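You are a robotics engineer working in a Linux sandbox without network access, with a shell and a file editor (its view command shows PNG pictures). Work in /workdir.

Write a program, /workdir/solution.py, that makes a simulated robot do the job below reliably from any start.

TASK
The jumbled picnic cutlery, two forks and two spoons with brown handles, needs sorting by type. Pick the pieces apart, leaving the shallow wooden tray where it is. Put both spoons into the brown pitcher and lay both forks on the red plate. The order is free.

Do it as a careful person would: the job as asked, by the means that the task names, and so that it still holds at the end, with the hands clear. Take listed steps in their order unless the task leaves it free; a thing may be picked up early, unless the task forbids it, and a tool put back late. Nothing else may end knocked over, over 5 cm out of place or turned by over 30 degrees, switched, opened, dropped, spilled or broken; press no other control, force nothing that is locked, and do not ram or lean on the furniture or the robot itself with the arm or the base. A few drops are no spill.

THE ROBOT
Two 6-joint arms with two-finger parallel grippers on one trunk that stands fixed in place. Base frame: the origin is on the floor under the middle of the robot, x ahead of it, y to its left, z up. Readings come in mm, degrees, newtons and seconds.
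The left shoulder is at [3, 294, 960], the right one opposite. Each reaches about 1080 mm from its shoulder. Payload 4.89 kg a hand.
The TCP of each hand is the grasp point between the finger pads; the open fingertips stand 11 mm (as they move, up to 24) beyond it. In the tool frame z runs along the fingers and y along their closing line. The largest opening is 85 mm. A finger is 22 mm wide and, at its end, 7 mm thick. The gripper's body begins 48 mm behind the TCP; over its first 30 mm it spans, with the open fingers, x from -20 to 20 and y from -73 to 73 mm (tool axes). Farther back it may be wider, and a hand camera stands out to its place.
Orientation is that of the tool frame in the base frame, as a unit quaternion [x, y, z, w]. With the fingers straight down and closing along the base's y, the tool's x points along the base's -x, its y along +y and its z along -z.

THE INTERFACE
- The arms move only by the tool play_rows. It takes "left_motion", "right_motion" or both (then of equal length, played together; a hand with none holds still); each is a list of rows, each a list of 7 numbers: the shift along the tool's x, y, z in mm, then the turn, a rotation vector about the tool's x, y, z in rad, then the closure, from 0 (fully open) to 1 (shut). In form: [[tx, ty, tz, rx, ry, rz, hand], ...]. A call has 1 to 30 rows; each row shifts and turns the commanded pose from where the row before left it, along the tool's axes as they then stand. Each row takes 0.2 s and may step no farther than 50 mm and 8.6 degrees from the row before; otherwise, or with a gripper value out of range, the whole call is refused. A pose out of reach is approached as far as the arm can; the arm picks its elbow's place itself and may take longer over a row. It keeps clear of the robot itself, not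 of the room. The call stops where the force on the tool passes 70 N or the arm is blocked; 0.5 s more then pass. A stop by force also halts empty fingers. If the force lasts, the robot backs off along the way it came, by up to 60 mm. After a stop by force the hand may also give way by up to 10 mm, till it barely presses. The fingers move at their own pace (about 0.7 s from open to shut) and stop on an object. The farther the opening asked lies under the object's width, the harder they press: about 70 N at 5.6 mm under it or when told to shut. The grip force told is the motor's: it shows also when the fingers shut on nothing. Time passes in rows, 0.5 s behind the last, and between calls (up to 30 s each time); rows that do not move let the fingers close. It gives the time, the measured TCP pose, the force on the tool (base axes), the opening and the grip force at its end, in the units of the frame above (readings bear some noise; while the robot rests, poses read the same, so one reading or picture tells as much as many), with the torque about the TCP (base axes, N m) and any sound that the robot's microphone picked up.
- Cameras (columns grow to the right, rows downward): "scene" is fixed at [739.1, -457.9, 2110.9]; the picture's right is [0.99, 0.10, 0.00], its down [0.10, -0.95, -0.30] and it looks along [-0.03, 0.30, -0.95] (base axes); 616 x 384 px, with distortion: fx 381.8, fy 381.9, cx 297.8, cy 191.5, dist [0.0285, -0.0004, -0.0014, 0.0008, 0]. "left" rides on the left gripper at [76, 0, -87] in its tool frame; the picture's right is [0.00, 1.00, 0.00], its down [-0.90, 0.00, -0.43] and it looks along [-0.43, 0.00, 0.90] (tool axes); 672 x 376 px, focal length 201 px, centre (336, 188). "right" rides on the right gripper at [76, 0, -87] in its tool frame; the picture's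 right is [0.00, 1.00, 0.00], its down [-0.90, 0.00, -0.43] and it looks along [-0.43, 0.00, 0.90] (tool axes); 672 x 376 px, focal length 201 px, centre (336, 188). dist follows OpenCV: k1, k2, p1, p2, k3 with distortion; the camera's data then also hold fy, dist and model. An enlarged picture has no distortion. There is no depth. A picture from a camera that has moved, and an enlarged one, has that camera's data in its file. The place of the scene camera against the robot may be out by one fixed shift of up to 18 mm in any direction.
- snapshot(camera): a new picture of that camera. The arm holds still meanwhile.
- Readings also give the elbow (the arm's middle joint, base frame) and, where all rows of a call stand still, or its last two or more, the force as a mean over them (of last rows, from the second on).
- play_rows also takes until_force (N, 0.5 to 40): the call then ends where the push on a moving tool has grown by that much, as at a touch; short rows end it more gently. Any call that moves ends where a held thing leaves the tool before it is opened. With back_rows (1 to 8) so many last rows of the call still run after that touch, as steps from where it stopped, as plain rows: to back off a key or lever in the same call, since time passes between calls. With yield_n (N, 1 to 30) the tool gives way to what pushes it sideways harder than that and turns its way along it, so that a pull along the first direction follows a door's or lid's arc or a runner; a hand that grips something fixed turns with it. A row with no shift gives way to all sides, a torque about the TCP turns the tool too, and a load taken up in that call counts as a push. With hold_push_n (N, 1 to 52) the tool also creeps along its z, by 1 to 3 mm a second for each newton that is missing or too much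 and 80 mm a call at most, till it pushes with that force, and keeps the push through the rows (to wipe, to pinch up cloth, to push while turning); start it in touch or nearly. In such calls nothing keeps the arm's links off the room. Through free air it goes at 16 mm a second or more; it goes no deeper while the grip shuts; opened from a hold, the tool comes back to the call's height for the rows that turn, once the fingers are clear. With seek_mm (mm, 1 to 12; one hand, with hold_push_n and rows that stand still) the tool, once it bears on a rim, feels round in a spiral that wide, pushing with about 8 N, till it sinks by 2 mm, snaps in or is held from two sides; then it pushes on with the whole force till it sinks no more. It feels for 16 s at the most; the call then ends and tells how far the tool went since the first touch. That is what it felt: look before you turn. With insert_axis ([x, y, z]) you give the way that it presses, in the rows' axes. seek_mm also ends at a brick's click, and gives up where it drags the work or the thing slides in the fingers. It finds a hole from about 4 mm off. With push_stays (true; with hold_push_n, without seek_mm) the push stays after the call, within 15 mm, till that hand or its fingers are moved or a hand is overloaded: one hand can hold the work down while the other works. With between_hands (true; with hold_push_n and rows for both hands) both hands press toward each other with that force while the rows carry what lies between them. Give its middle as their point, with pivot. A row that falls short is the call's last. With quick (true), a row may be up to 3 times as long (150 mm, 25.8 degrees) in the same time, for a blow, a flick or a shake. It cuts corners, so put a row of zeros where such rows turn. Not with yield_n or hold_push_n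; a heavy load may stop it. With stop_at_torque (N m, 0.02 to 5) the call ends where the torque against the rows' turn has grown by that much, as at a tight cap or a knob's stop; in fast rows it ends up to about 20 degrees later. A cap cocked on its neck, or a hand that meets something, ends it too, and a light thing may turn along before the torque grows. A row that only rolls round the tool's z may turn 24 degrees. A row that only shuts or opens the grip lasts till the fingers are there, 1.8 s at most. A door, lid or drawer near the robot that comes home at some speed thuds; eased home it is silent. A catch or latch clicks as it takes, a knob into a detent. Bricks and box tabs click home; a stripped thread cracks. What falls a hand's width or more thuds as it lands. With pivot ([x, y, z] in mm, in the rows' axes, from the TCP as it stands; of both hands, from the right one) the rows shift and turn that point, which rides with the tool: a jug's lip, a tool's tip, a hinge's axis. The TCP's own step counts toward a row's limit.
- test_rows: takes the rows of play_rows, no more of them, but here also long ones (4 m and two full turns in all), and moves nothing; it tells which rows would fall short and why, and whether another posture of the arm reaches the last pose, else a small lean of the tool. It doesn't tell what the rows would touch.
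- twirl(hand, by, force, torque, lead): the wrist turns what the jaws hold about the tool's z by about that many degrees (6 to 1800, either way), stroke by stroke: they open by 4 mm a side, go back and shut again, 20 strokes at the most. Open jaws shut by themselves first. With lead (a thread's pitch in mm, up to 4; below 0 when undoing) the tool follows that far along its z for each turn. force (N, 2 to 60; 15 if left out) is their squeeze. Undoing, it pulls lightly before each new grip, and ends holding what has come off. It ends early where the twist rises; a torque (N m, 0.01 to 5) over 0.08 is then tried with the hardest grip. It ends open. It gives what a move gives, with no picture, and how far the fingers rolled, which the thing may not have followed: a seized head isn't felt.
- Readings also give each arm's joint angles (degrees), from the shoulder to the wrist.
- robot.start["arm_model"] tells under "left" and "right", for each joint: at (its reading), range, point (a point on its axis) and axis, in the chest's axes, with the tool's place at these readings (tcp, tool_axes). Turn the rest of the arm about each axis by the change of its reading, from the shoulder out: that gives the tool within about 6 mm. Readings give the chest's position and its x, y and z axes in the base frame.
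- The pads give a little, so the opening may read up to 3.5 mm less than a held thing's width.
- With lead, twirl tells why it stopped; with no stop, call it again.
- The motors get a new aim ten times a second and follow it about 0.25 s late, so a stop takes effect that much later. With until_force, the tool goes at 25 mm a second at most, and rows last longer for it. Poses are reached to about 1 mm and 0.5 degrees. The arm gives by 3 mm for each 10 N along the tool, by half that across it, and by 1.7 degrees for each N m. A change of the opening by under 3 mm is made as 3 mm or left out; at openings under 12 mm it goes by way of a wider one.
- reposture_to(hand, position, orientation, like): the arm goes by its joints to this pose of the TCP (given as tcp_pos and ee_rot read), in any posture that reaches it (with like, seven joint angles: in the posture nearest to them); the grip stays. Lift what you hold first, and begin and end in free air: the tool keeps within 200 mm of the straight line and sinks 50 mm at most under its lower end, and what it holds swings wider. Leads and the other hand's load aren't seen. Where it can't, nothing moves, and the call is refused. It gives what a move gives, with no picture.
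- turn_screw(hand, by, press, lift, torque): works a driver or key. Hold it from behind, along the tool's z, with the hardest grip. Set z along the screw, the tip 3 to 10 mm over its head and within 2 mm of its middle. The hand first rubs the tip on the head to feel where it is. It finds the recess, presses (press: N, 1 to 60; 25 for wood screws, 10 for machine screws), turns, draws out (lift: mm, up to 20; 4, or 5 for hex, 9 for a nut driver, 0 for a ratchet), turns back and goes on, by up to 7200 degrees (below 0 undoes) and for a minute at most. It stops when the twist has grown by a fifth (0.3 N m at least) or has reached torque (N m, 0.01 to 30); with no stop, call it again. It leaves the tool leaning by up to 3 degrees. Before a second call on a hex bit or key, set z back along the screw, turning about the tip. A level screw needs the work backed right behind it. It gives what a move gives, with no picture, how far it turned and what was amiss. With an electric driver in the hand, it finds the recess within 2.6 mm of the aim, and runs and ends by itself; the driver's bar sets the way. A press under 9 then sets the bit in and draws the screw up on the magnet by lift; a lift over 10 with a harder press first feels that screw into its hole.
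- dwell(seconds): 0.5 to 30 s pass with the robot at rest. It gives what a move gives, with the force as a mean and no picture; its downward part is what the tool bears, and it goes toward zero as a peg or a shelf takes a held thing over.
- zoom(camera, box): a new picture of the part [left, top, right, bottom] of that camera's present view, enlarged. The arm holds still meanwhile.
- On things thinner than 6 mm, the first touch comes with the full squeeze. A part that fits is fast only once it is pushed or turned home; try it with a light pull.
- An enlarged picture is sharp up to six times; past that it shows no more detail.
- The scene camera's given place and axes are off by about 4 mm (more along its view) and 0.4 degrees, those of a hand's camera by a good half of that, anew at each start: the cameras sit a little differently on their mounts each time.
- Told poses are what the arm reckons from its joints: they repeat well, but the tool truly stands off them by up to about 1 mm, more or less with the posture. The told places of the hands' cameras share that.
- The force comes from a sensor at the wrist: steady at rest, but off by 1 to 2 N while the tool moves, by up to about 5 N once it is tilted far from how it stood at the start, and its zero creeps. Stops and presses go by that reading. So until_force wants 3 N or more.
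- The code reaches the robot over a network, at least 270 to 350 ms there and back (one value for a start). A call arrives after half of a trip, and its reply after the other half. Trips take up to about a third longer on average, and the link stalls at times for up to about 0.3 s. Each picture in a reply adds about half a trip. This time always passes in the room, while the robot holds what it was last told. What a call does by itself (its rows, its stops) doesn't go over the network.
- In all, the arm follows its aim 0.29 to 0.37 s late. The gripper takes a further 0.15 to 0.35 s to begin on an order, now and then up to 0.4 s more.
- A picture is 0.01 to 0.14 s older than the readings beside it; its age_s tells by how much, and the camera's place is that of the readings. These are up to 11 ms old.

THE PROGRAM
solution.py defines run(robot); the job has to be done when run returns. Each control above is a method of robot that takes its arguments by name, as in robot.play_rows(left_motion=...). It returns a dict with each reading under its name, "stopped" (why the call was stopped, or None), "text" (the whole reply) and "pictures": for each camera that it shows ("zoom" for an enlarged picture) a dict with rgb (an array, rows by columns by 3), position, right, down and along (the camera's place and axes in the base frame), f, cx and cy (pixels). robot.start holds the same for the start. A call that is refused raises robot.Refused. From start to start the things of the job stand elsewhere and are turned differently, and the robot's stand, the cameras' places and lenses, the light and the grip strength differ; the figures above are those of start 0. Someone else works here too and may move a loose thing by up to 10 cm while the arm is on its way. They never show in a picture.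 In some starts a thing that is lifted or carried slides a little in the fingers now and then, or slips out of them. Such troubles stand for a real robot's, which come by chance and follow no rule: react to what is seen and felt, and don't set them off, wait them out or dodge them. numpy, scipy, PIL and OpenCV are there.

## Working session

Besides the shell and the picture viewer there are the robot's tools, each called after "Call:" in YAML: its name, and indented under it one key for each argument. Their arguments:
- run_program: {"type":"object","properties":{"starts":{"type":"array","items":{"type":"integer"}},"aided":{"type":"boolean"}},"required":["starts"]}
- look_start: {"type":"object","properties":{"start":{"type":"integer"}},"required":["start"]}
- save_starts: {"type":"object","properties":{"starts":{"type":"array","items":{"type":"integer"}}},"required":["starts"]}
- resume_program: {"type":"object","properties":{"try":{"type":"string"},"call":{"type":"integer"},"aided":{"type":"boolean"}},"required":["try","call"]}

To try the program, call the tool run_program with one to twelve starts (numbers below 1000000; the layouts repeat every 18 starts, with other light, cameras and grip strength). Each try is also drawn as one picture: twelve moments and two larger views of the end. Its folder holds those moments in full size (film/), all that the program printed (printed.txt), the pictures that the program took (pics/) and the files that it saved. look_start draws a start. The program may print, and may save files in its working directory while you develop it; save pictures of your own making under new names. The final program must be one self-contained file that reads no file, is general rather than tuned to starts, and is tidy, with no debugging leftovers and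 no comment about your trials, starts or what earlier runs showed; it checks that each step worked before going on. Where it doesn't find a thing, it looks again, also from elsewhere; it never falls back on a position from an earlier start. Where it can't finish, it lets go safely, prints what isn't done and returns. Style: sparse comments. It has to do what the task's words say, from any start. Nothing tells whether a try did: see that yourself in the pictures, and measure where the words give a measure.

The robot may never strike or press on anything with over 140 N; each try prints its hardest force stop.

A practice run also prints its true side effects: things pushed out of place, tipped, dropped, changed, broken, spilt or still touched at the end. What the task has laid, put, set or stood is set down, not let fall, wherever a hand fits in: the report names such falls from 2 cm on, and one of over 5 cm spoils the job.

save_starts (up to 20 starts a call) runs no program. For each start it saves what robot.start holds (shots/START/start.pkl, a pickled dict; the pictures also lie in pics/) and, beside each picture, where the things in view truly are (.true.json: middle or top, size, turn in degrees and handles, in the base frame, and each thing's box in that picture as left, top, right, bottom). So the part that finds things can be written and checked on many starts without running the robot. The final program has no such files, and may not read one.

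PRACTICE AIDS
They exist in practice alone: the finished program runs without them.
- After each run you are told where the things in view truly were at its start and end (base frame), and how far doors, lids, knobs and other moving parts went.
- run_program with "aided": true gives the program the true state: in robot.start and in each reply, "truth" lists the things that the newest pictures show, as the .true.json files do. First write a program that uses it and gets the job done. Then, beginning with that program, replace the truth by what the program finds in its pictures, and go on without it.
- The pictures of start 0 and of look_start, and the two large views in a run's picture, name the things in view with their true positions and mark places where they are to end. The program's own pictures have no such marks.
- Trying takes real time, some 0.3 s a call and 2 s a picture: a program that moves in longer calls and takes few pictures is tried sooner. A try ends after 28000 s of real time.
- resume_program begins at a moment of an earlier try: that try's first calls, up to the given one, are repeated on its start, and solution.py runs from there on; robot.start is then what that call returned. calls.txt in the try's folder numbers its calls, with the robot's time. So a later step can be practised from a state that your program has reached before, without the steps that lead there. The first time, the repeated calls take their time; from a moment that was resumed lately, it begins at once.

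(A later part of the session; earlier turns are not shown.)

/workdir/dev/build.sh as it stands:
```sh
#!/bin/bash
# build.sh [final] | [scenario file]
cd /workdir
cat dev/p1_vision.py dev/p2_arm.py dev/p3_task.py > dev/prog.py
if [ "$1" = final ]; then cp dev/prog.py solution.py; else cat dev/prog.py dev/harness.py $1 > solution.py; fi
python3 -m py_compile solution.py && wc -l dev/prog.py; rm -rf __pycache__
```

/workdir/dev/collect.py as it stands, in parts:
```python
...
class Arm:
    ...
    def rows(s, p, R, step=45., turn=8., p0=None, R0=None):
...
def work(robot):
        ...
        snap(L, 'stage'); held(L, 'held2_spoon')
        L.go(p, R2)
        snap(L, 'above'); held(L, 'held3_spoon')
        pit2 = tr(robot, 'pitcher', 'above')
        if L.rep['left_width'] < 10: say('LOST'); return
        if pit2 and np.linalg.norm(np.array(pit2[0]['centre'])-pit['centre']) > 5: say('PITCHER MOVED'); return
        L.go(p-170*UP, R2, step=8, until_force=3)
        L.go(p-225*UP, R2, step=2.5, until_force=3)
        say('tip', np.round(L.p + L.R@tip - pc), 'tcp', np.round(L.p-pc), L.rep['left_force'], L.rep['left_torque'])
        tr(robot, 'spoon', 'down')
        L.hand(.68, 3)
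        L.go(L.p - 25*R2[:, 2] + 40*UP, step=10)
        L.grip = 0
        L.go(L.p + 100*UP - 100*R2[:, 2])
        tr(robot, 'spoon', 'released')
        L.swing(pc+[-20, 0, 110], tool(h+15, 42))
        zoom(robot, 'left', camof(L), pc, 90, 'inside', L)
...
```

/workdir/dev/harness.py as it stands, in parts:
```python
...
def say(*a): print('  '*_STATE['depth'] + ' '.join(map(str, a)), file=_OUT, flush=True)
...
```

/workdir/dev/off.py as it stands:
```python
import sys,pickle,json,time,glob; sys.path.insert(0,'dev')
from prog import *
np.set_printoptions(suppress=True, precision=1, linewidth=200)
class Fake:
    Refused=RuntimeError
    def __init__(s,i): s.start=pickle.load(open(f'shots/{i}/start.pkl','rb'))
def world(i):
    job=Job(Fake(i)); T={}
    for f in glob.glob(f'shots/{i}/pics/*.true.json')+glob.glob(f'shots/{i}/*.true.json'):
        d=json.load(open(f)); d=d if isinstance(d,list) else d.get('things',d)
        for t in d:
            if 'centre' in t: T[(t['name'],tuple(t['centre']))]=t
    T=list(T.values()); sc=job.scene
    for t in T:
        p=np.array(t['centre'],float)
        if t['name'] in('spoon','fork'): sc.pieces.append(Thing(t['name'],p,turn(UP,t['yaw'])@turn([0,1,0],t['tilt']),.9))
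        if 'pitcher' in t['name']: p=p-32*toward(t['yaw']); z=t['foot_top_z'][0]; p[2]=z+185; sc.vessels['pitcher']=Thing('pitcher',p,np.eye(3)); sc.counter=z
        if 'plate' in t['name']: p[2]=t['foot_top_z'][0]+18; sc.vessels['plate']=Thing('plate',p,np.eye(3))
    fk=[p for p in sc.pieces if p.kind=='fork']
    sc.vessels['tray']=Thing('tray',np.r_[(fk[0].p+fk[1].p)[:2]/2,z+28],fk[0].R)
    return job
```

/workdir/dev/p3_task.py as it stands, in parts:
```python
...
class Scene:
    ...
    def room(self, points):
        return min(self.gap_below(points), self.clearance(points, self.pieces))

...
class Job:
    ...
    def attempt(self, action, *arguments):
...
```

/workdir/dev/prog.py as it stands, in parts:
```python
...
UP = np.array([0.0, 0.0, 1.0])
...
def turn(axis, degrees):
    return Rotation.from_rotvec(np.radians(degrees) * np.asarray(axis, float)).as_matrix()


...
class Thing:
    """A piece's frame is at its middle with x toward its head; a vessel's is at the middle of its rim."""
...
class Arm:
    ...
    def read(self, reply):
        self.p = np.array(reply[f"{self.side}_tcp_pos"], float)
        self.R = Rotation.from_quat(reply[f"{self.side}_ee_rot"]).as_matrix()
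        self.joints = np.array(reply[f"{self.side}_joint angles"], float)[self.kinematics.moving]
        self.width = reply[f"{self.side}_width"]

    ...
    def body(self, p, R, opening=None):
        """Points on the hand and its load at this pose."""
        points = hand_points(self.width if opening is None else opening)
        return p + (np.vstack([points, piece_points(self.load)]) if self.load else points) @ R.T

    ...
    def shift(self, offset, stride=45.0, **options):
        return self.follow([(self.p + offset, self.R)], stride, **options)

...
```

Call:
run_program:
  starts: [0,1,4,6,7,9,11,13,14,15,16,17]
  aided: true

```text
start 0: the program ran to its end; ended at 498 s after 213 calls; force stops 0; side effects: none; picture: runs/010_start0/film.png
truly, at the start (base frame, mm): spoon middle [824.0, -67.0, 918.0], turned 21.0 degrees; brown pitcher middle [1015.0, 90.0, 985.0], turned -43.0 degrees; spoon middle [820.0, -136.0, 918.0], turned 22.0 degrees; fork middle [824.0, -66.0, 908.0], turned -3.0 degrees; enamel plate middle [878.0, -399.0, 903.0], turned -166.0 degrees; fork middle [820.0, -136.0, 908.0], turned -3.0 degrees
truly, at the end (base frame, mm): spoon middle [999.0, 108.0, 972.0], turned -140.0 degrees; brown pitcher middle [1015.0, 90.0, 985.0], turned -43.0 degrees; spoon middle [992.0, 116.0, 969.0], turned -36.0 degrees; fork middle [887.0, -379.0, 914.0], turned -23.0 degrees; enamel plate middle [878.0, -399.0, 903.0], turned -166.0 degrees; fork middle [869.0, -418.0, 913.0], turned -23.0 degrees; front left burner knob middle [630.0, -559.0, 905.0], turned to 0.0 degrees (shut 0.0, open 160.0)
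truly, parts that move: pan cabinet drawer slides from 0 (shut) to 395 (open) mm: 0 at the start, 0 to 0 on the way, 0 at the end; front left burner knob turns from 0 (shut) to 160 (open) degrees: 0 at the start, 0 to 0 on the way, 0 at the end; back left burner knob turns from 0 (shut) to 160 (open) degrees: 0 at the start, 0 to 0 on the way, 0 at the end; linen cabinet top drawer slides from 0 (shut) to 395 (open) mm: 61 at the start, 61 to 61 on the way, 61 at the end
Setback: the spoon did not reach the pitcher's floor.
Setback: the left arm did not get where it was sent.
Setback: the spoon did not reach the pitcher's floor.
Setback: the left arm did not get where it was sent.
Setback: the spoon did not reach the pitcher's floor.
Setback: the left arm did not get where it was sent.
Setback: the left arm did not get where it was sent.
Both spoons are in the pitcher and both forks lie on the plate.

start 1: the program ran to its end; ended at 845 s after 453 calls; force stops 0; side effects: none; picture: runs/010_start1/film.png
truly, at the start (base frame, mm): spoon middle [825.0, 108.0, 925.0], turned 23.0 degrees; brown pitcher middle [1011.0, 272.0, 992.0], turned -41.0 degrees; spoon middle [824.0, 39.0, 925.0], turned 24.0 degrees; fork middle [825.0, 109.0, 915.0], turned -1.0 degrees; enamel plate middle [879.0, -201.0, 910.0], turned -179.0 degrees; fork middle [823.0, 39.0, 915.0], turned -1.0 degrees
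truly, at the end (base frame, mm): spoon middle [992.0, 291.0, 977.0], turned 178.0 degrees; brown pitcher middle [1011.0, 272.0, 992.0], turned -41.0 degrees; spoon middle [1016.0, 268.0, 993.0], turned -172.0 degrees; fork middle [875.0, -223.0, 921.0], turned -10.0 degrees; enamel plate middle [879.0, -201.0, 910.0], turned -179.0 degrees; fork middle [884.0, -179.0, 921.0], turned -10.0 degrees; back left burner knob middle [646.0, -470.0, 912.0], turned to 0.0 degrees (shut 0.0, open 160.0); front left burner knob middle [648.0, -390.0, 912.0], turned to 0.0 degrees (shut 0.0, open 160.0)
truly, parts that move: back left burner knob turns from 0 (shut) to 160 (open) degrees: 0 at the start, 0 to 0 on the way, 0 at the end; front left burner knob turns from 0 (shut) to 160 (open) degrees: 0 at the start, 0 to 0 on the way, 0 at the end; pan cabinet drawer slides from 0 (shut) to 395 (open) mm: 0 at the start, 0 to 0 on the way, 0 at the end; linen cabinet top drawer slides from 0 (shut) to 395 (open) mm: 47.7 at the start, 47.7 to 47.7 on the way, 47.7 at the end
Setback: the fork is not where it was.
Setback: the fingers met something beside the fork.
Setback: the fingers met something beside the fork.
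Setback: the fingers met something beside the fork.
Setback: the fingers met something beside the fork.
Setback: the fingers met something beside the fork.
Setback: the fingers met something beside the fork.
Setback: the fingers met something beside the fork.
Setback: the fingers met something beside the fork.
Setback: the fingers met something beside the fork.
Setback: the fingers met something beside the fork.
Setback: the fingers met something beside the fork.
Setback: the fingers met something beside the fork.
Setback: the fingers met something beside the fork.
Setback: the fingers met something beside the fork.
Setback: the fingers met something beside the fork.
Setback: the fingers met something beside the fork.
Setback: the fingers met something beside the fork.
Setback: the fingers met something beside the fork.
Setback: the fingers met something beside the fork.
Setback: the fingers met something beside the fork.
Setback: the fingers met something beside the fork.
Setback: the fingers met something beside the fork.
Both spoons are in the pitcher and both forks lie on the plate.

start 4: the program ran to its end; ended at 307 s after 139 calls; force stops 0; side effects: none; picture: runs/010_start4/film.png
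truly, at the start (base frame, mm): spoon middle [764.0, 35.0, 910.0], turned 23.0 degrees; brown pitcher middle [950.0, 199.0, 977.0], turned -41.0 degrees; spoon middle [763.0, -34.0, 910.0], turned 24.0 degrees; fork middle [764.0, 37.0, 899.0], turned -1.0 degrees; enamel plate middle [766.0, -298.0, 895.0], turned 11.0 degrees; fork middle [762.0, -33.0, 899.0], turned -1.0 degrees
truly, at the end (base frame, mm): spoon middle [926.0, 223.0, 961.0], turned -59.0 degrees; brown pitcher middle [950.0, 199.0, 977.0], turned -41.0 degrees; spoon middle [966.0, 226.0, 980.0], turned 166.0 degrees; fork middle [772.0, -275.0, 905.0], turned -15.0 degrees; enamel plate middle [766.0, -298.0, 895.0], turned 11.0 degrees; fork middle [761.0, -318.0, 905.0], turned -15.0 degrees; front left burner knob middle [586.0, -463.0, 897.0], turned to 0.0 degrees (shut 0.0, open 160.0); back left burner knob middle [585.0, -543.0, 897.0], turned to 0.0 degrees (shut 0.0, open 160.0)
truly, parts that move: front left burner knob turns from 0 (shut) to 160 (open) degrees: 0 at the start, 0 to 0 on the way, 0 at the end; back left burner knob turns from 0 (shut) to 160 (open) degrees: 0 at the start, 0 to 0 on the way, 0 at the end; pan cabinet drawer slides from 0 (shut) to 395 (open) mm: 0 at the start, 0 to 0 on the way, 0 at the end; linen cabinet top drawer slides from 0 (shut) to 395 (open) mm: 0 at the start, 0 to 0 on the way, 0 at the end
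Both spoons are in the pitcher and both forks lie on the plate.

start 6: the program ran to its end; ended at 371 s after 177 calls; force stops 0; side effects: none; picture: runs/010_start6/film.png
truly, at the start (base frame, mm): spoon middle [758.0, -38.0, 920.0], turned 23.0 degrees; brown pitcher middle [943.0, 125.0, 987.0], turned -41.0 degrees; spoon middle [758.0, -108.0, 920.0], turned 24.0 degrees; fork middle [758.0, -38.0, 909.0], turned -1.0 degrees; enamel plate middle [729.0, -361.0, 905.0], turned 155.0 degrees; fork middle [757.0, -108.0, 909.0], turned -1.0 degrees
truly, at the end (base frame, mm): spoon middle [925.0, 145.0, 973.0], turned 154.0 degrees; brown pitcher middle [943.0, 125.0, 987.0], turned -41.0 degrees; spoon middle [918.0, 125.0, 980.0], turned 159.0 degrees; fork middle [723.0, -380.0, 915.0], turned -20.0 degrees; enamel plate middle [729.0, -360.0, 905.0], turned 155.0 degrees; fork middle [738.0, -338.0, 915.0], turned -20.0 degrees; front left burner knob middle [584.0, -538.0, 907.0], turned to 0.0 degrees (shut 0.0, open 160.0); back left burner knob middle [583.0, -618.0, 907.0], turned to 0.0 degrees (shut 0.0, open 160.0)
truly, parts that move: pan cabinet drawer slides from 0 (shut) to 395 (open) mm: 0 at the start, 0 to 0 on the way, 0 at the end; front left burner knob turns from 0 (shut) to 160 (open) degrees: 0 at the start, 0 to 0 on the way, 0 at the end; back left burner knob turns from 0 (shut) to 160 (open) degrees: 0 at the start, 0 to 0 on the way, 0 at the end; linen cabinet top drawer slides from 0 (shut) to 395 (open) mm: 0 at the start, 0 to 0 on the way, 0 at the end
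Setback: the spoon left the fingers.
Setback: the spoon left the fingers.
Setback: the fork is not where it was.
Both spoons are in the pitcher and both forks lie on the plate.

start 7: the program ran to its end; ended at 561 s after 249 calls; force stops 0; side effects: none; picture: runs/010_start7/film.png
truly, at the start (base frame, mm): spoon middle [824.0, 50.0, 917.0], turned 27.0 degrees; brown pitcher middle [998.0, 226.0, 984.0], turned -37.0 degrees; spoon middle [827.0, -19.0, 917.0], turned 28.0 degrees; fork middle [823.0, 51.0, 906.0], turned 3.0 degrees; enamel plate middle [798.0, -265.0, 902.0], turned 83.0 degrees; fork middle [827.0, -19.0, 906.0], turned 3.0 degrees
truly, at the end (base frame, mm): spoon middle [982.0, 244.0, 968.0], turned 160.0 degrees; brown pitcher middle [1001.0, 225.0, 984.0], turned -37.0 degrees; spoon middle [981.0, 217.0, 978.0], turned 176.0 degrees; fork middle [792.0, -286.0, 912.0], turned -13.0 degrees; enamel plate middle [798.0, -265.0, 902.0], turned 83.0 degrees; fork middle [806.0, -231.0, 913.0], turned -13.0 degrees
truly, parts that move: pan cabinet drawer slides from 0 (shut) to 395 (open) mm: 45.8 at the start, 45.8 to 45.8 on the way, 45.8 at the end; front left burner knob turns from 0 (shut) to 160 (open) degrees: 0 at the start, 0 to 0 on the way, 0 at the end; linen cabinet top drawer slides from 0 (shut) to 395 (open) mm: 75.3 at the start, 75.3 to 75.3 on the way, 75.3 at the end; back left burner knob turns from 0 (shut) to 160 (open) degrees: 0 at the start, 0 to 0 on the way, 0 at the end
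Setback: the spoon left the fingers.
Setback: the left arm did not get where it was sent.
Setback: the spoon is not where it was.
Setback: the spoon did not reach the pitcher's floor.
Setback: the left arm did not get where it was sent.
Setback: the spoon did not reach the pitcher's floor.
Setback: the left arm did not get where it was sent.
Setback: the spoon did not reach the pitcher's floor.
Setback: the spoon did not reach the pitcher's floor.
Setback: the spoon did not reach the pitcher's floor.
Both spoons are in the pitcher and both forks lie on the plate.

start 9: the program ran to its end; ended at 539 s after 275 calls; force stops 0; side effects: none; picture: runs/010_start9/film.png
truly, at the start (base frame, mm): spoon middle [740.0, 42.0, 907.0], turned 30.0 degrees; brown pitcher middle [906.0, 225.0, 974.0], turned -35.0 degrees; spoon middle [747.0, -27.0, 907.0], turned 30.0 degrees; fork middle [740.0, 43.0, 896.0], turned 5.0 degrees; enamel plate middle [760.0, -279.0, 892.0], turned -11.0 degrees; fork middle [746.0, -27.0, 896.0], turned 5.0 degrees
truly, at the end (base frame, mm): spoon middle [882.0, 247.0, 958.0], turned -54.0 degrees; brown pitcher middle [906.0, 225.0, 974.0], turned -35.0 degrees; spoon middle [741.0, -45.0, 896.0], turned 8.0 degrees; fork middle [752.0, -298.0, 902.0], turned -13.0 degrees; enamel plate middle [756.0, -279.0, 892.0], turned -12.0 degrees; fork middle [762.0, -257.0, 902.0], turned -13.0 degrees; front left burner knob middle [620.0, -474.0, 894.0], turned to 0.0 degrees (shut 0.0, open 160.0); back left burner knob middle [628.0, -553.0, 894.0], turned to 0.0 degrees (shut 0.0, open 160.0)
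truly, parts that move: front left burner knob turns from 0 (shut) to 160 (open) degrees: 0 at the start, 0 to 0 on the way, 0 at the end; back left burner knob turns from 0 (shut) to 160 (open) degrees: 0 at the start, 0 to 0 on the way, 0 at the end; pan cabinet drawer slides from 0 (shut) to 395 (open) mm: 0 at the start, 0 to 0 on the way, 0 at the end; linen cabinet top drawer slides from 0 (shut) to 395 (open) mm: 0 at the start, 0 to 0 on the way, 0 at the end
Setback: the spoon left the fingers.
Setback: the fork did not come to rest.
Setback: the fork did not come to rest.
Setback: the fork did not come to rest.
Setback: the fork did not come to rest.
Setback: the fork did not come to rest.
Setback: the fork did not come to rest.
Setback: the fork did not come to rest.
Setback: the fork did not come to rest.
Setback: the fork did not come to rest.
Setback: the fingers met something beside the spoon.
Setback: the fingers did not close on the spoon's handle.
Both spoons are in the pitcher and both forks lie on the plate.

start 11: the program ran to its end; ended at 320 s after 141 calls; force stops 0; side effects: none; picture: runs/010_start11/film.png
truly, at the start (base frame, mm): spoon middle [748.0, 128.0, 917.0], turned 31.0 degrees; brown pitcher middle [911.0, 315.0, 984.0], turned -34.0 degrees; spoon middle [756.0, 60.0, 917.0], turned 31.0 degrees; fork middle [748.0, 129.0, 907.0], turned 6.0 degrees; enamel plate middle [831.0, -177.0, 902.0], turned -155.0 degrees; fork middle [755.0, 60.0, 907.0], turned 6.0 degrees
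truly, at the end (base frame, mm): spoon middle [923.0, 312.0, 988.0], turned -165.0 degrees; brown pitcher middle [911.0, 315.0, 984.0], turned -34.0 degrees; spoon middle [921.0, 344.0, 987.0], turned 176.0 degrees; fork middle [833.0, -156.0, 913.0], turned -8.0 degrees; enamel plate middle [831.0, -177.0, 902.0], turned -155.0 degrees; fork middle [829.0, -199.0, 913.0], turned -8.0 degrees; back left burner knob middle [646.0, -468.0, 904.0], turned to 0.0 degrees (shut 0.0, open 160.0); front left burner knob middle [637.0, -389.0, 904.0], turned to 0.0 degrees (shut 0.0, open 160.0)
truly, parts that move: back left burner knob turns from 0 (shut) to 160 (open) degrees: 0 at the start, 0 to 0 on the way, 0 at the end; front left burner knob turns from 0 (shut) to 160 (open) degrees: 0 at the start, 0 to 0 on the way, 0 at the end; pan cabinet drawer slides from 0 (shut) to 395 (open) mm: 0 at the start, 0 to 0 on the way, 0 at the end; linen cabinet top drawer slides from 0 (shut) to 395 (open) mm: 0 at the start, 0 to 0 on the way, 0 at the end
Both spoons are in the pitcher and both forks lie on the plate.

start 13: the program ran to its end; ended at 266 s after 131 calls; force stops 0; side effects: none; picture: runs/010_start13/film.png
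truly, at the start (base frame, mm): spoon middle [849.0, 64.0, 925.0], turned 27.0 degrees; brown pitcher middle [1023.0, 240.0, 992.0], turned -37.0 degrees; spoon middle [853.0, -5.0, 925.0], turned 28.0 degrees; fork middle [849.0, 65.0, 914.0], turned 3.0 degrees; enamel plate middle [921.0, -252.0, 910.0], turned 90.0 degrees; fork middle [852.0, -5.0, 914.0], turned 3.0 degrees
truly, at the end (base frame, mm): spoon middle [1013.0, 233.0, 985.0], turned 164.0 degrees; brown pitcher middle [1038.0, 239.0, 992.0], turned -36.0 degrees; spoon middle [1017.0, 256.0, 977.0], turned 157.0 degrees; fork middle [929.0, -222.0, 920.0], turned -12.0 degrees; enamel plate middle [920.0, -251.0, 910.0], turned 90.0 degrees; fork middle [918.0, -271.0, 920.0], turned -13.0 degrees
truly, parts that move: pan cabinet drawer slides from 0 (shut) to 395 (open) mm: 64.3 at the start, 64.3 to 64.3 on the way, 64.3 at the end; front left burner knob turns from 0 (shut) to 160 (open) degrees: 0 at the start, 0 to 0 on the way, 0 at the end; linen cabinet top drawer slides from 0 (shut) to 395 (open) mm: 0 at the start, 0 to 0 on the way, 0 at the end; back left burner knob turns from 0 (shut) to 160 (open) degrees: 0 at the start, 0 to 0 on the way, 0 at the end
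Setback: the left arm did not get where it was sent.
Both spoons are in the pitcher and both forks lie on the plate.

start 14: the program ran to its end; ended at 299 s after 145 calls; force stops 0; side effects: none; picture: runs/010_start14/film.png
truly, at the start (base frame, mm): spoon middle [733.0, 114.0, 909.0], turned 30.0 degrees; brown pitcher middle [897.0, 299.0, 976.0], turned -34.0 degrees; spoon middle [740.0, 45.0, 909.0], turned 31.0 degrees; fork middle [732.0, 115.0, 898.0], turned 6.0 degrees; enamel plate middle [859.0, -199.0, 894.0], turned 24.0 degrees; fork middle [739.0, 45.0, 898.0], turned 6.0 degrees
truly, at the end (base frame, mm): spoon middle [905.0, 294.0, 979.0], turned -169.0 degrees; brown pitcher middle [897.0, 299.0, 976.0], turned -34.0 degrees; spoon middle [906.0, 327.0, 978.0], turned 172.0 degrees; fork middle [863.0, -174.0, 904.0], turned -9.0 degrees; enamel plate middle [859.0, -199.0, 894.0], turned 24.0 degrees; fork middle [856.0, -219.0, 904.0], turned -9.0 degrees; back left burner knob middle [625.0, -482.0, 896.0], turned to 0.0 degrees (shut 0.0, open 160.0); front left burner knob middle [617.0, -402.0, 896.0], turned to 0.0 degrees (shut 0.0, open 160.0)
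truly, parts that move: back left burner knob turns from 0 (shut) to 160 (open) degrees: 0 at the start, 0 to 0 on the way, 0 at the end; front left burner knob turns from 0 (shut) to 160 (open) degrees: 0 at the start, 0 to 0 on the way, 0 at the end; pan cabinet drawer slides from 0 (shut) to 395 (open) mm: 0 at the start, 0 to 0 on the way, 0 at the end; linen cabinet top drawer slides from 0 (shut) to 395 (open) mm: 0 at the start, 0 to 0 on the way, 0 at the end
Setback: the fork is not where it was.
Both spoons are in the pitcher and both forks lie on the plate.

start 15: the program ran to its end; ended at 363 s after 176 calls; force stops 0; side effects: pitcher was pushed out of place; picture: runs/010_start15/film.png
truly, at the start (base frame, mm): spoon middle [811.0, 75.0, 908.0], turned 19.0 degrees; brown pitcher middle [1007.0, 225.0, 975.0], turned -45.0 degrees; spoon middle [805.0, 6.0, 908.0], turned 20.0 degrees; fork middle [811.0, 76.0, 897.0], turned -5.0 degrees; enamel plate middle [739.0, -235.0, 892.0], turned -161.0 degrees; fork middle [804.0, 6.0, 897.0], turned -5.0 degrees
truly, at the end (base frame, mm): spoon middle [1062.0, 235.0, 966.0], turned 153.0 degrees; brown pitcher middle [1085.0, 210.0, 975.0], turned -53.0 degrees; spoon middle [1073.0, 227.0, 965.0], turned 162.0 degrees; fork middle [737.0, -256.0, 903.0], turned -10.0 degrees; enamel plate middle [739.0, -236.0, 892.0], turned -161.0 degrees; fork middle [745.0, -202.0, 904.0], turned -10.0 degrees; back left burner knob middle [593.0, -490.0, 895.0], turned to 0.0 degrees (shut 0.0, open 160.0); front left burner knob middle [600.0, -411.0, 895.0], turned to 0.0 degrees (shut 0.0, open 160.0)
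truly, parts that move: back left burner knob turns from 0 (shut) to 160 (open) degrees: 0 at the start, 0 to 0 on the way, 0 at the end; front left burner knob turns from 0 (shut) to 160 (open) degrees: 0 at the start, 0 to 0 on the way, 0 at the end; pan cabinet drawer slides from 0 (shut) to 395 (open) mm: 30.5 at the start, 30.5 to 30.5 on the way, 30.5 at the end; linen cabinet top drawer slides from 0 (shut) to 395 (open) mm: 48.2 at the start, 48.2 to 48.2 on the way, 48.2 at the end
Setback: the left arm did not get where it was sent.
Setback: the spoon did not reach the pitcher's floor.
Setback: the left arm did not get where it was sent.
Setback: the spoon did not reach the pitcher's floor.
Setback: the pitcher has been moved.
Setback: the fork is not where it was.
Both spoons are in the pitcher and both forks lie on the plate.

start 16: the program ran to its end; ended at 316 s after 140 calls; force stops 0; side effects: none; picture: runs/010_start16/film.png
truly, at the start (base frame, mm): spoon middle [741.0, 100.0, 911.0], turned 30.0 degrees; brown pitcher middle [907.0, 283.0, 978.0], turned -35.0 degrees; spoon middle [747.0, 31.0, 911.0], turned 30.0 degrees; fork middle [740.0, 101.0, 900.0], turned 5.0 degrees; enamel plate middle [820.0, -211.0, 896.0], turned 70.0 degrees; fork middle [747.0, 32.0, 900.0], turned 5.0 degrees
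truly, at the end (base frame, mm): spoon middle [927.0, 285.0, 983.0], turned 177.0 degrees; brown pitcher middle [907.0, 283.0, 978.0], turned -35.0 degrees; spoon middle [913.0, 312.0, 979.0], turned 178.0 degrees; fork middle [826.0, -177.0, 907.0], turned -9.0 degrees; enamel plate middle [820.0, -211.0, 896.0], turned 70.0 degrees; fork middle [817.0, -232.0, 906.0], turned -10.0 degrees; back left burner knob middle [627.0, -495.0, 898.0], turned to 0.0 degrees (shut 0.0, open 160.0); front left burner knob middle [620.0, -415.0, 898.0], turned to 0.0 degrees (shut 0.0, open 160.0)
truly, parts that move: back left burner knob turns from 0 (shut) to 160 (open) degrees: 0 at the start, 0 to 0 on the way, 0 at the end; front left burner knob turns from 0 (shut) to 160 (open) degrees: 0 at the start, 0 to 0 on the way, 0 at the end; pan cabinet drawer slides from 0 (shut) to 395 (open) mm: 0 at the start, 0 to 0 on the way, 0 at the end; linen cabinet top drawer slides from 0 (shut) to 395 (open) mm: 0 at the start, 0 to 0 on the way, 0 at the end
Both spoons are in the pitcher and both forks lie on the plate.

start 17: the program ran to its end; ended at 318 s after 139 calls; force stops 0; side effects: none; picture: runs/010_start17/film.png
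truly, at the start (base frame, mm): spoon middle [900.0, 55.0, 915.0], turned 31.0 degrees; brown pitcher middle [1064.0, 241.0, 982.0], turned -34.0 degrees; spoon middle [908.0, -14.0, 915.0], turned 31.0 degrees; fork middle [900.0, 55.0, 904.0], turned 6.0 degrees; enamel plate middle [1002.0, -250.0, 900.0], turned 95.0 degrees; fork middle [908.0, -14.0, 904.0], turned 6.0 degrees
truly, at the end (base frame, mm): spoon middle [1034.0, 253.0, 968.0], turned -5.0 degrees; brown pitcher middle [1064.0, 241.0, 982.0], turned -34.0 degrees; spoon middle [1042.0, 261.0, 967.0], turned -170.0 degrees; fork middle [1008.0, -229.0, 910.0], turned -15.0 degrees; enamel plate middle [1002.0, -250.0, 900.0], turned 95.0 degrees; fork middle [996.0, -268.0, 910.0], turned -15.0 degrees
truly, parts that move: pan cabinet drawer slides from 0 (shut) to 395 (open) mm: 78.9 at the start, 78.9 to 78.9 on the way, 78.9 at the end; front left burner knob turns from 0 (shut) to 160 (open) degrees: 0 at the start, 0 to 0 on the way, 0 at the end; linen cabinet top drawer slides from 0 (shut) to 395 (open) mm: 0 at the start, 0 to 0 on the way, 0 at the end; back left burner knob turns from 0 (shut) to 160 (open) degrees: 0 at the start, 0 to 0 on the way, 0 at the end
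Both spoons are in the pitcher and both forks lie on the plate.
```

```bash
cd /workdir; for s in 15 13; do echo "=== $s"; grep -v '# pic' runs/010_start$s/out.txt | cut -c1-230 | head -62 | sed -n '8,62p'; done
```

```text
=== 15
  = find_pieces [spoon[804.9   6.8 906.9] h20.4 p3.4 r4 s0.90 err[-0.  1. -1.]; fork[810.7  76.8 896.6] h-5.0 p0.8 r1 s0.82 err[-0.  1. -0.]; fork[804.8   7.1 896.1] h-4.9 p0.7 r-1 s0.74 err[ 1.  1. -1.]; spoon[811.2  76.3 906.8] 
= choose_grasp Grasp(left lean45 side0 p[733. -20. 926.] open23 room3.9)
> pick spoon[804.9   6.8 906.9] h20.4 p3.4 r4 s0.90 err[-0.  1. -1.] Grasp(left lean45 side0 p[733. -20. 926.] open23 room3.9) t=20
  = measure spoon[805.6   6.7 909.1] h20.1 p5.1 r1 s0.73 err[1. 1. 1.] last [98. 99. 93. 60.] counter 881.4
  ~ follow {'until_force': 4} False off [-0.3  0.2 -0.8] F [-1.4, -2.7, -1.8]
= check_load left [38.9 -0.4 62.9] droop 40.2 s0.86 w18.0
> put_in_pitcher left t=38
  = check_load left [40.3 -0.2 58.1] droop 42.6 s0.83 w18.0
  = find_vessel pitcher pitcher[ 989.1  248.3 1066.4] h-0.0 p0.0 r-0 s0.98
  = find_vessel pitcher pitcher[ 987.7  247.3 1066.4] h0.0 p-0.0 r-0 s0.98
  ~ follow {'until_force': 3} True off [ 0.  -0.4 23.9] F [-1.2, -1.2, 0.2]
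  = let_go 
  !! follow left to [ 972.  265. 1235.] at [ 989.  265. 1159.] q [ 1. 63.  1. 92. 89. -2.] the left arm did not get where it was sent | None
  !! put_in_pitcher Trouble('the left arm did not get where it was sent')
> back_off t=73
> inspect tray t=75
  = find_vessel tray tray[807.2  41.7 909.4] h-5.0 p-0.0 r-0 s0.92
  = find_pieces [fork[804.2   6.8 895. ] h-4.6 p-0.8 r-1 s0.92 err[ 0.  1. -2.]; fork[810.7  76.9 896.3] h-5.0 p0.6 r-0 s0.77 err[-0.  1. -1.]; spoon[811.2  76.4 906.2] h19.3 p3.8 r1 s0.73 err[ 0.  1. -2.]]
= choose_grasp Grasp(left lean45 side0 p[731.  48. 929.] open30 room4.1)
> pick spoon[811.2  76.4 906.2] h19.3 p3.8 r1 s0.73 err[ 0.  1. -2.] Grasp(left lean45 side0 p[731.  48. 929.] open30 room4.1) t=85
  = measure spoon[811.2  76.1 908.2] h19.4 p4.7 r3 s0.71 err[0. 1. 0.] last [97. 98. 92. 54.] counter 881.3
  ~ follow {'until_force': 4} False off [-0.  -0.4 -0.6] F [-1.3, -2.2, -2.0]
= check_load left [40.2  0.1 59.8] droop 51.5 s0.76 w18.0
> put_in_pitcher left t=102
  = check_load left [39.1  0.3 60.9] droop 45.5 s0.85 w18.0
  = find_vessel pitcher pitcher[ 990.7  247.9 1066.3] h0.0 p0.0 r0 s0.98
  ~ follow {'until_force': 3} True off [-2.1  0.   8.5] F [-1.2, -1.8, -1.4]
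  !! put_in_pitcher Trouble("the spoon did not reach the pitcher's floor")
> back_off t=124
  !! follow left to [ 986.  233. 1317.] at [ 985.  234. 1301.] q [  3.  56.   4. 106.  90.  -0.] the left arm did not get where it was sent | None
  !! back_off Trouble('the left arm did not get where it was sent')
= check_load left [39.1  0.3 63. ] droop 42.7 s0.90 w18.0
> put_in_pitcher left t=129
  = check_load left [41.4  0.1 57.2] droop 51.7 s0.77 w18.0
  = find_vessel pitcher pitcher[ 994.1  247.2 1066.3] h-0.0 p0.0 r0 s0.97
  ~ follow {'until_force': 3} True off [-3.4  1.2 24.3] F [-1.7, -2.1, -1.8]
  !! put_in_pitcher Trouble("the spoon did not reach the pitcher's floor")
> back_off t=143
= check_load left [38.6 -0.2 64. ] droop 46.8 s0.80 w18.0
> put_in_pitcher left t=148
  = check_load left [39.7 -0.3 67.4] droop 39.5 s0.73 w18.0
  = find_vessel pitcher pitcher[ 999.3  246.5 1066.3] h-0.0 p0.0 r-0 s0.98
  = find_vessel pitcher pitcher[ 997.7  245.9 1066.3] h0.0 p-0.0 r-0 s0.98
  ~ follow {'until_force': 3} True off [ 0.4 -0.7 24.7] F [-1.6, -1.6, -0.5]
  = let_go 
> count_spoons t=173
  = find_vessel pitcher pitcher[1065.1  236.1 1066.3] h0.0 p-0.0 r-0 s0.99
  !! count_spoons Trouble('the pitcher has been moved')
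> back_off t=181
> inspect tray t=183
  = find_vessel tray tray[807.3  41.7 909.3] h-5.0 p-0.0 r0 s0.92
  = find_pieces [fork[810.5  77.1 895.6] h-5.1 p-0.1 r1 s0.91 err[-0.  1. -1.]; fork[804.3   7.1 894.9] h-4.7 p-0.9 r0 s0.90 err[ 0.  1. -2.]]
= choose_grasp Grasp(right lean25 side0 p[771.  81. 917.] open30 room27.8)
> pick fork[810.5  77.1 895.6] h-5.1 p-0.1 r1 s0.91 err[-0.  1. -1.] Grasp(right lean25 side0 p[771.  81. 917.] open30 room27.8) t=189
  > park left t=189
=== 13
  = find_pieces [spoon[852.6  -4.1 923.2] h28.4 p3.1 r3 s0.90 err[-0.  1. -2.]; fork[852.9  -4.  912. ] h2.8 p0.8 r0 s0.82 err[ 1.  1. -2.]; fork[849.2  65.5 913.3] h3.2 p1.3 r1 s0.80 err[ 0.  0. -1.]; spoon[849.   65.3 923.6] h27
= choose_grasp Grasp(left lean45 side0 p[785. -41. 945.] open23 room4.5)
> pick spoon[852.6  -4.1 923.2] h28.4 p3.1 r3 s0.90 err[-0.  1. -2.] Grasp(left lean45 side0 p[785. -41. 945.] open23 room4.5) t=21
  = measure spoon[852.5  -4.8 926.1] h28.3 p5.4 r1 s0.73 err[-0.  0.  1.] last [97. 99. 98. 53.] counter 897.4
  ~ follow {'until_force': 4} False off [ 0.6 -0.2  0.1] F [0.7, 0.8, -1.1]
= check_load left [38.  -0.  69.7] droop 39.3 s0.00 w18.0
> put_in_pitcher left t=38
  = check_load left [37.8 -0.1 62.7] droop 40.7 s0.92 w18.0
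  = find_vessel pitcher pitcher[1001.1  258.1 1082.4] h-0.0 p0.0 r-0 s0.98
  = find_vessel pitcher pitcher[ 999.4  257.8 1082.4] h0.0 p-0.0 r-0 s0.98
  ~ follow {'until_force': 3} True off [-0.5  0.1 19.6] F [-0.4, 1.0, -1.5]
  = let_go 
  !! follow left to [ 966.  276. 1248.] at [ 967.  276. 1238.] q [ 0. 57.  2. 91. 88. -2.] the left arm did not get where it was sent | None
  !! put_in_pitcher Trouble('the left arm did not get where it was sent')
> back_off t=72
> inspect tray t=73
  = find_vessel tray tray[850.7  30.7 925.4] h2.9 p-0.0 r0 s0.87
  = find_pieces [fork[851.6  -3.2 911.8] h2.2 p-1.0 r1 s0.83 err[-0.  2. -2.]; fork[849.5  65.6 914.1] h3.3 p1.8 r1 s0.80 err[0. 1. 0.]; spoon[848.9  65.2 923.6] h27.5 p3.4 r1 s0.78 err[-0.  1. -1.]]
= choose_grasp Grasp(left lean45 side0 p[774.  26. 946.] open26 room4.8)
> pick spoon[848.9  65.2 923.6] h27.5 p3.4 r1 s0.78 err[-0.  1. -1.] Grasp(left lean45 side0 p[774.  26. 946.] open26 room4.8) t=83
  = measure spoon[848.8  64.3 926.1] h27.7 p5.1 r1 s0.73 err[-0.  0.  1.] last [98. 99. 98. 53.] counter 897.4
  ~ follow {'until_force': 4} False off [ 0.3 -0.2  0.2] F [-0.2, 1.4, -2.0]
= check_load left [36.3  0.2 63.7] droop 43.2 s0.78 w18.0
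> put_in_pitcher left t=101
  = check_load left [37.9  0.1 67.6] droop 38.8 s0.73 w18.0
  = find_vessel pitcher pitcher[1000.1  257.5 1082.4] h-0.0 p0.0 r0 s0.98
  = find_vessel pitcher pitcher[ 998.9  257.9 1082.4] h-0.0 p-0.0 r0 s0.98
  ~ follow {'until_force': 3} True off [-0.5 -0.1 15.4] F [0.3, 1.7, -1.7]
  = let_go 
> count_spoons t=132
  = find_vessel pitcher pitcher[1013.6  258.  1082.4] h-0.0 p-0.0 r0 s0.98
  = count_handles 2
> inspect tray t=139
  = find_vessel tray tray[850.6  30.6 925.4] h2.9 p-0.0 r0 s0.86
  = find_pieces [fork[851.5  -3.2 911.8] h1.9 p-1.4 r4 s0.88 err[-0.  2. -2.]; fork[847.8  66.3 912.4] h2.2 p-0.9 r1 s0.85 err[-1.  1. -2.]]
= choose_grasp Grasp(right lean25 side0 p[824.  -4. 933.] open30 room29.1)
> pick fork[851.5  -3.2 911.8] h1.9 p-1.4 r4 s0.88 err[-0.  2. -2.] Grasp(right lean25 side0 p[824.  -4. 933.] open30 room29.1) t=145
  > park left t=145
  = measure fork[851.9  -3.7 912.3] h2.5 p-1.0 r-0 s0.96 err[-0.  1. -2.] last [94. 99. 99. 99.] counter 897.2
  ~ follow {'until_force': 4} False off [ 0.4 -0.3  0.9] F [1.3, 1.4, 0.2]
= check_load right [16.1 -0.9 32. ] droop 67.8 s1.03 w18.0
> lay_on_plate right t=181
  = check_load right [16.6 -0.9 30.7] droop 64.3 s1.02 w18.0
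  = find_vessel plate plate[ 922.7 -249.4  915.2] h-0.0 p0.0 r-0 s0.99 err[2. 3. 5.]
  ~ follow {'until_force': 3} True off [ 0.3  0.5 16.2] F [0.9, 0.4, -1.6]
  = find_vessel plate plate[ 921.9 -249.1  915.2] h-0.0 p0.0 r-0 s0.99 err[1. 3. 5.]
  = let_go 
> inspect plate t=197
  = find_vessel plate plate[ 922.  -249.   915.2] h-0.0 p-0.0 r0 s0.98 err[1. 3. 5.]
  = find_pieces [fork[ 918.6 -270.   918.4] h-13.6 p-0.5 r-3 s0.94 err[ 1.  1. -2.]; fork[ 920.8 -262.5  918.2] h-22.0 p-1.2 r-12 s0.57 err[ 3.  9. -2.]]
> inspect tray t=203
  = find_vessel tray tray[851.6  31.3 925.2] h2.8 p-0.0 r0 s0.90
  = find_pieces [fork[849.1  67.3 911.5] h2.1 p-1.0 r0 s0.89 err[ 0.  2. -3.]]
= choose_grasp Grasp(right lean25 side0 p[821.  66. 933.] open30 room26.8)
> pick fork[849.1  67.3 911.5] h2.1 p-1.0 r0 s0.89 err[ 0.  2. -3.] Grasp(right lean25 side0 p[821.  66. 933.] open30 room26.8) t=210
```

```bash
cd /workdir && grep -n -A8 'put_in_pitcher left t=148' runs/010_start15/out.txt | cut -c1-150; grep -n -A3 'count_spoons t=173' runs/010_start15/out.txt | cut -c1-150; sed -n '75,100p' runs/010_start15/calls.txt | cut -c1-260; ls runs/010_start15/film runs/010_start13/film
```

```text
68:> put_in_pitcher left t=148
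69-  # pic 21 call 75
70-  = check_load left [39.7 -0.3 67.4] droop 39.5 s0.73 w18.0
71-  # pic 22 call 76
72-  = find_vessel pitcher pitcher[ 999.3  246.5 1066.3] h-0.0 p0.0 r-0 s0.98
73-  # pic 23 call 79
74-  = find_vessel pitcher pitcher[ 997.7  245.9 1066.3] h0.0 p-0.0 r-0 s0.98
75-  ~ follow {'until_force': 3} True off [ 0.4 -0.7 24.7] F [-1.6, -1.6, -0.5]
76-  = let_go 
77:> count_spoons t=173
78-  # pic 24 call 86
79-  = find_vessel pitcher pitcher[1065.1  236.1 1066.3] h0.0 p-0.0 r-0 s0.99
80-  !! count_spoons Trouble('the pitcher has been moved')
75 152.5 s zoom
76 153.2 s snapshot
77 154.9 s play_rows
78 159.6 s play_rows
79 159.9 s snapshot
80 164.4 s play_rows
81 167.3 s play_rows
82 169.3 s play_rows
83 171.6 s play_rows
84 173.4 s play_rows
85 180.9 s play_rows
86 181.3 s zoom
87 183.0 s play_rows
88 186.6 s play_rows
89 186.9 s zoom
90 189.0 s play_rows
91 189.3 s zoom
92 197.4 s play_rows
93 200.7 s play_rows
94 207.7 s play_rows
95 211.0 s play_rows
96 211.3 s zoom
97 213.8 s play_rows
98 215.8 s play_rows
99 216.1 s zoom
100 217.8 s play_rows
runs/010_start13/film:
00_0s.png
01_18s.png
02_31s.png
03_51s.png
04_72s.png
05_94s.png
06_108s.png
07_139s.png
08_172s.png
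09_207s.png
10_231s.png
11_266s.png

runs/010_start15/film:
00_0s.png
01_18s.png
02_45s.png
03_68s.png
04_89s.png
05_110s.png
06_141s.png
07_169s.png
08_211s.png
09_249s.png
10_312s.png
11_363s.png
```

```bash
cd /workdir && cat > dev/s_trace.py <<'EOF'
def scenario(robot):
    exec(open('/workdir/dev/off.py').read().split("def world")[0].replace("from prog import *", "").replace("shots/", "/workdir/shots/"), globals())
    job = Job(Fake(15)); job.robot = robot
    for arm in job.arms: arm.robot = robot
    arm = job.arms[0]; arm.opening = 29; job.busy = [arm]
    arm.play(np.zeros((1, 6)))
    job.scene.counter = 881.3
    job.scene.vessels = dict(pitcher=Thing('pitcher', np.array([997.7, 245.9, 1066.3]), np.eye(3)), plate=Thing('plate', np.array([739, -235, 899.]), np.eye(3)), tray=Thing('tray', np.array([807.3, 41.7, 909.3]), turn(UP, -5)))
    def pitcher():
        robot.snapshot(camera='scene')
        return [t['centre'] for t in _STATE['truth'] if 'pitcher' in t['name']]
    play = arm.play
    def slow(rows, **o):
        for i in range(0, len(rows), 4):
            r = play(rows[i:i+4], **o); F = _STATE['rep']['left_force']
            say('row', i, arm.p, 'z', np.round(arm.R[:, 2]*100), 'x', np.round(arm.R[:, 0]*100), 'q', arm.joints, F, 'room %.0f' % job.scene.room(arm.body(arm.p, arm.R)), pitcher())
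        return r
    arm.play = slow
    R = arm.R; say(arm.p, pitcher())
    arm.shift(40 * UP - 25 * R[:, 2], stride=10)
    arm.shift(60 * UP - 60 * R[:, 2])
    job.attempt(job.count_spoons)
EOF
dev/build.sh dev/s_trace.py
```

```text
1135 dev/prog.py
```

Call:
resume_program:
  try: "010_start15"
  call: 82
  aided: true

```text
start 15: the program ran to its end; ended at 198 s after 27 calls; force stops 0; side effects: pitcher was pushed out of place; picture: runs/011_start15/film.png
truly, at the start (base frame, mm): spoon middle [811.0, 75.0, 908.0], turned 19.0 degrees; brown pitcher middle [1007.0, 225.0, 975.0], turned -45.0 degrees; spoon middle [805.0, 6.0, 908.0], turned 20.0 degrees; fork middle [811.0, 76.0, 897.0], turned -5.0 degrees; enamel plate middle [739.0, -235.0, 892.0], turned -161.0 degrees; fork middle [804.0, 6.0, 897.0], turned -5.0 degrees
truly, at the end (base frame, mm): spoon middle [1061.0, 225.0, 968.0], turned 145.0 degrees; brown pitcher middle [1085.0, 210.0, 975.0], turned -53.0 degrees; spoon middle [1070.0, 229.0, 960.0], turned 164.0 degrees; fork middle [811.0, 76.0, 897.0], turned -5.0 degrees; enamel plate middle [739.0, -235.0, 892.0], turned -161.0 degrees; fork middle [804.0, 6.0, 897.0], turned -5.0 degrees; fruit tray middle [807.0, 41.0, 896.0], turned -5.0 degrees; back left burner knob middle [593.0, -490.0, 895.0], turned to 0.0 degrees (shut 0.0, open 160.0); front left burner knob middle [600.0, -411.0, 895.0], turned to 0.0 degrees (shut 0.0, open 160.0)
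truly, parts that move: back left burner knob turns from 0 (shut) to 160 (open) degrees: 0 at the start, 0 to 0 on the way, 0 at the end; front left burner knob turns from 0 (shut) to 160 (open) degrees: 0 at the start, 0 to 0 on the way, 0 at the end; pan cabinet drawer slides from 0 (shut) to 395 (open) mm: 30.5 at the start, 30.5 to 30.5 on the way, 30.5 at the end; linen cabinet top drawer slides from 0 (shut) to 395 (open) mm: 48.2 at the start, 48.2 to 48.2 on the way, 48.2 at the end
Setback: the pitcher has been moved.
```

```bash
cd /workdir && cat runs/011_start15/out.txt | cut -c1-230
```

```text
[1017.6  258.9 1071.9] [[1085.0, 210.0, 975.0]]
row 0 [1008.8  259.1 1106.5] z [ 59.  -4. -81.] x [-81.   5. -59.] q [  1.3  52.5  34.1 122.8  88.6  -1.6] [-1.6, -1.4, -1.2] room 15 [[1085.0, 210.0, 975.0]]
row 4 [1002.7  260.1 1132.6] z [ 59.  -4. -81.] x [-81.   5. -59.] q [  1.2  51.4  32.2 119.9  88.6  -1.7] [-1.7, -1.4, -0.9] room 41 [[1085.0, 210.0, 975.0]]
row 0 [ 966.7  262.4 1239.4] z [ 59.  -4. -81.] x [-81.   5. -59.] q [  1.1  48.2  22.  106.4  88.5  -1.7] [-1.2, -1.4, -1.0] room 148 [[1085.0, 210.0, 975.0]]
> count_spoons t=177
  row 0 [ 968.   259.4 1234.2] z [ 60.  -1. -80.] x [-75.  35. -56.] q [  1.9  47.6  24.5 109.1  90.8 -19.2] [-1.5, -1.7, -0.6] room 143 [[1085.0, 210.0, 975.0]]
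  row 4 [ 969.5  256.6 1225.2] z [ 61.   2. -80.] x [-57.  71. -41.] q [  2.6  47.7  25.8 110.7  92.9 -43.1] [-1.7, -1.9, -0.7] room 124 [[1085.0, 210.0, 975.0]]
  row 8 [ 971.7  252.7 1216.5] z [ 61.   6. -79.] x [-31.  93. -17.] q [  3.6  48.   26.9 112.5  95.8 -66.6] [-2.0, -2.3, -1.2] room 110 [[1085.0, 210.0, 975.0]]
  row 12 [ 973.2  249.4 1208.3] z [ 62.  10. -78.] x [-1. 99. 12.] q [  4.5  48.2  28.  114.1  98.3 -90.3] [-1.9, -1.9, -1.5] room 102 [[1085.0, 210.0, 975.0]]
  row 16 [ 975.5  245.8 1198.9] z [ 62.  13. -77.] x [29. 88. 38.] q [   5.4   48.8   28.7  115.6  100.9 -113.7] [-2.4, -2.0, -1.2] room 95 [[1085.0, 210.0, 975.0]]
  row 20 [ 976.5  243.5 1190.3] z [ 63.  16. -76.] x [55. 60. 58.] q [   6.1   49.    30.1  117.5  103.4 -137.4] [-1.6, -2.2, -1.7] room 95 [[1085.0, 210.0, 975.0]]
  row 24 [ 978.8  239.  1182.2] z [ 63.  20. -75.] x [72. 23. 66.] q [   7.    49.8   30.3  118.7  105.8 -161.2] [-1.4, -2.3, -1.6] room 100 [[1085.0, 210.0, 975.0]]
  row 28 [ 978.9  239.3 1182. ] z [ 63.  20. -75.] x [72. 23. 66.] q [   7.    49.8   30.3  118.7  105.8 -161.1] [-1.5, -2.3, -1.5] room 100 [[1085.0, 210.0, 975.0]]
  # pic 0 call 25
  = find_vessel pitcher pitcher[1061.   237.  1066.3] h0.0 p-0.0 r-0 s0.99
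  !! count_spoons Trouble('the pitcher has been moved')
> back_off t=195
  row 0 [ 978.9  239.3 1182. ] z [ 63.  20. -75.] x [72. 23. 66.] q [   7.    49.8   30.3  118.7  105.8 -161.1] [-1.5, -2.2, -1.5] room 100 [[1085.0, 210.0, 975.0]]
END t=197 cpu=1
```

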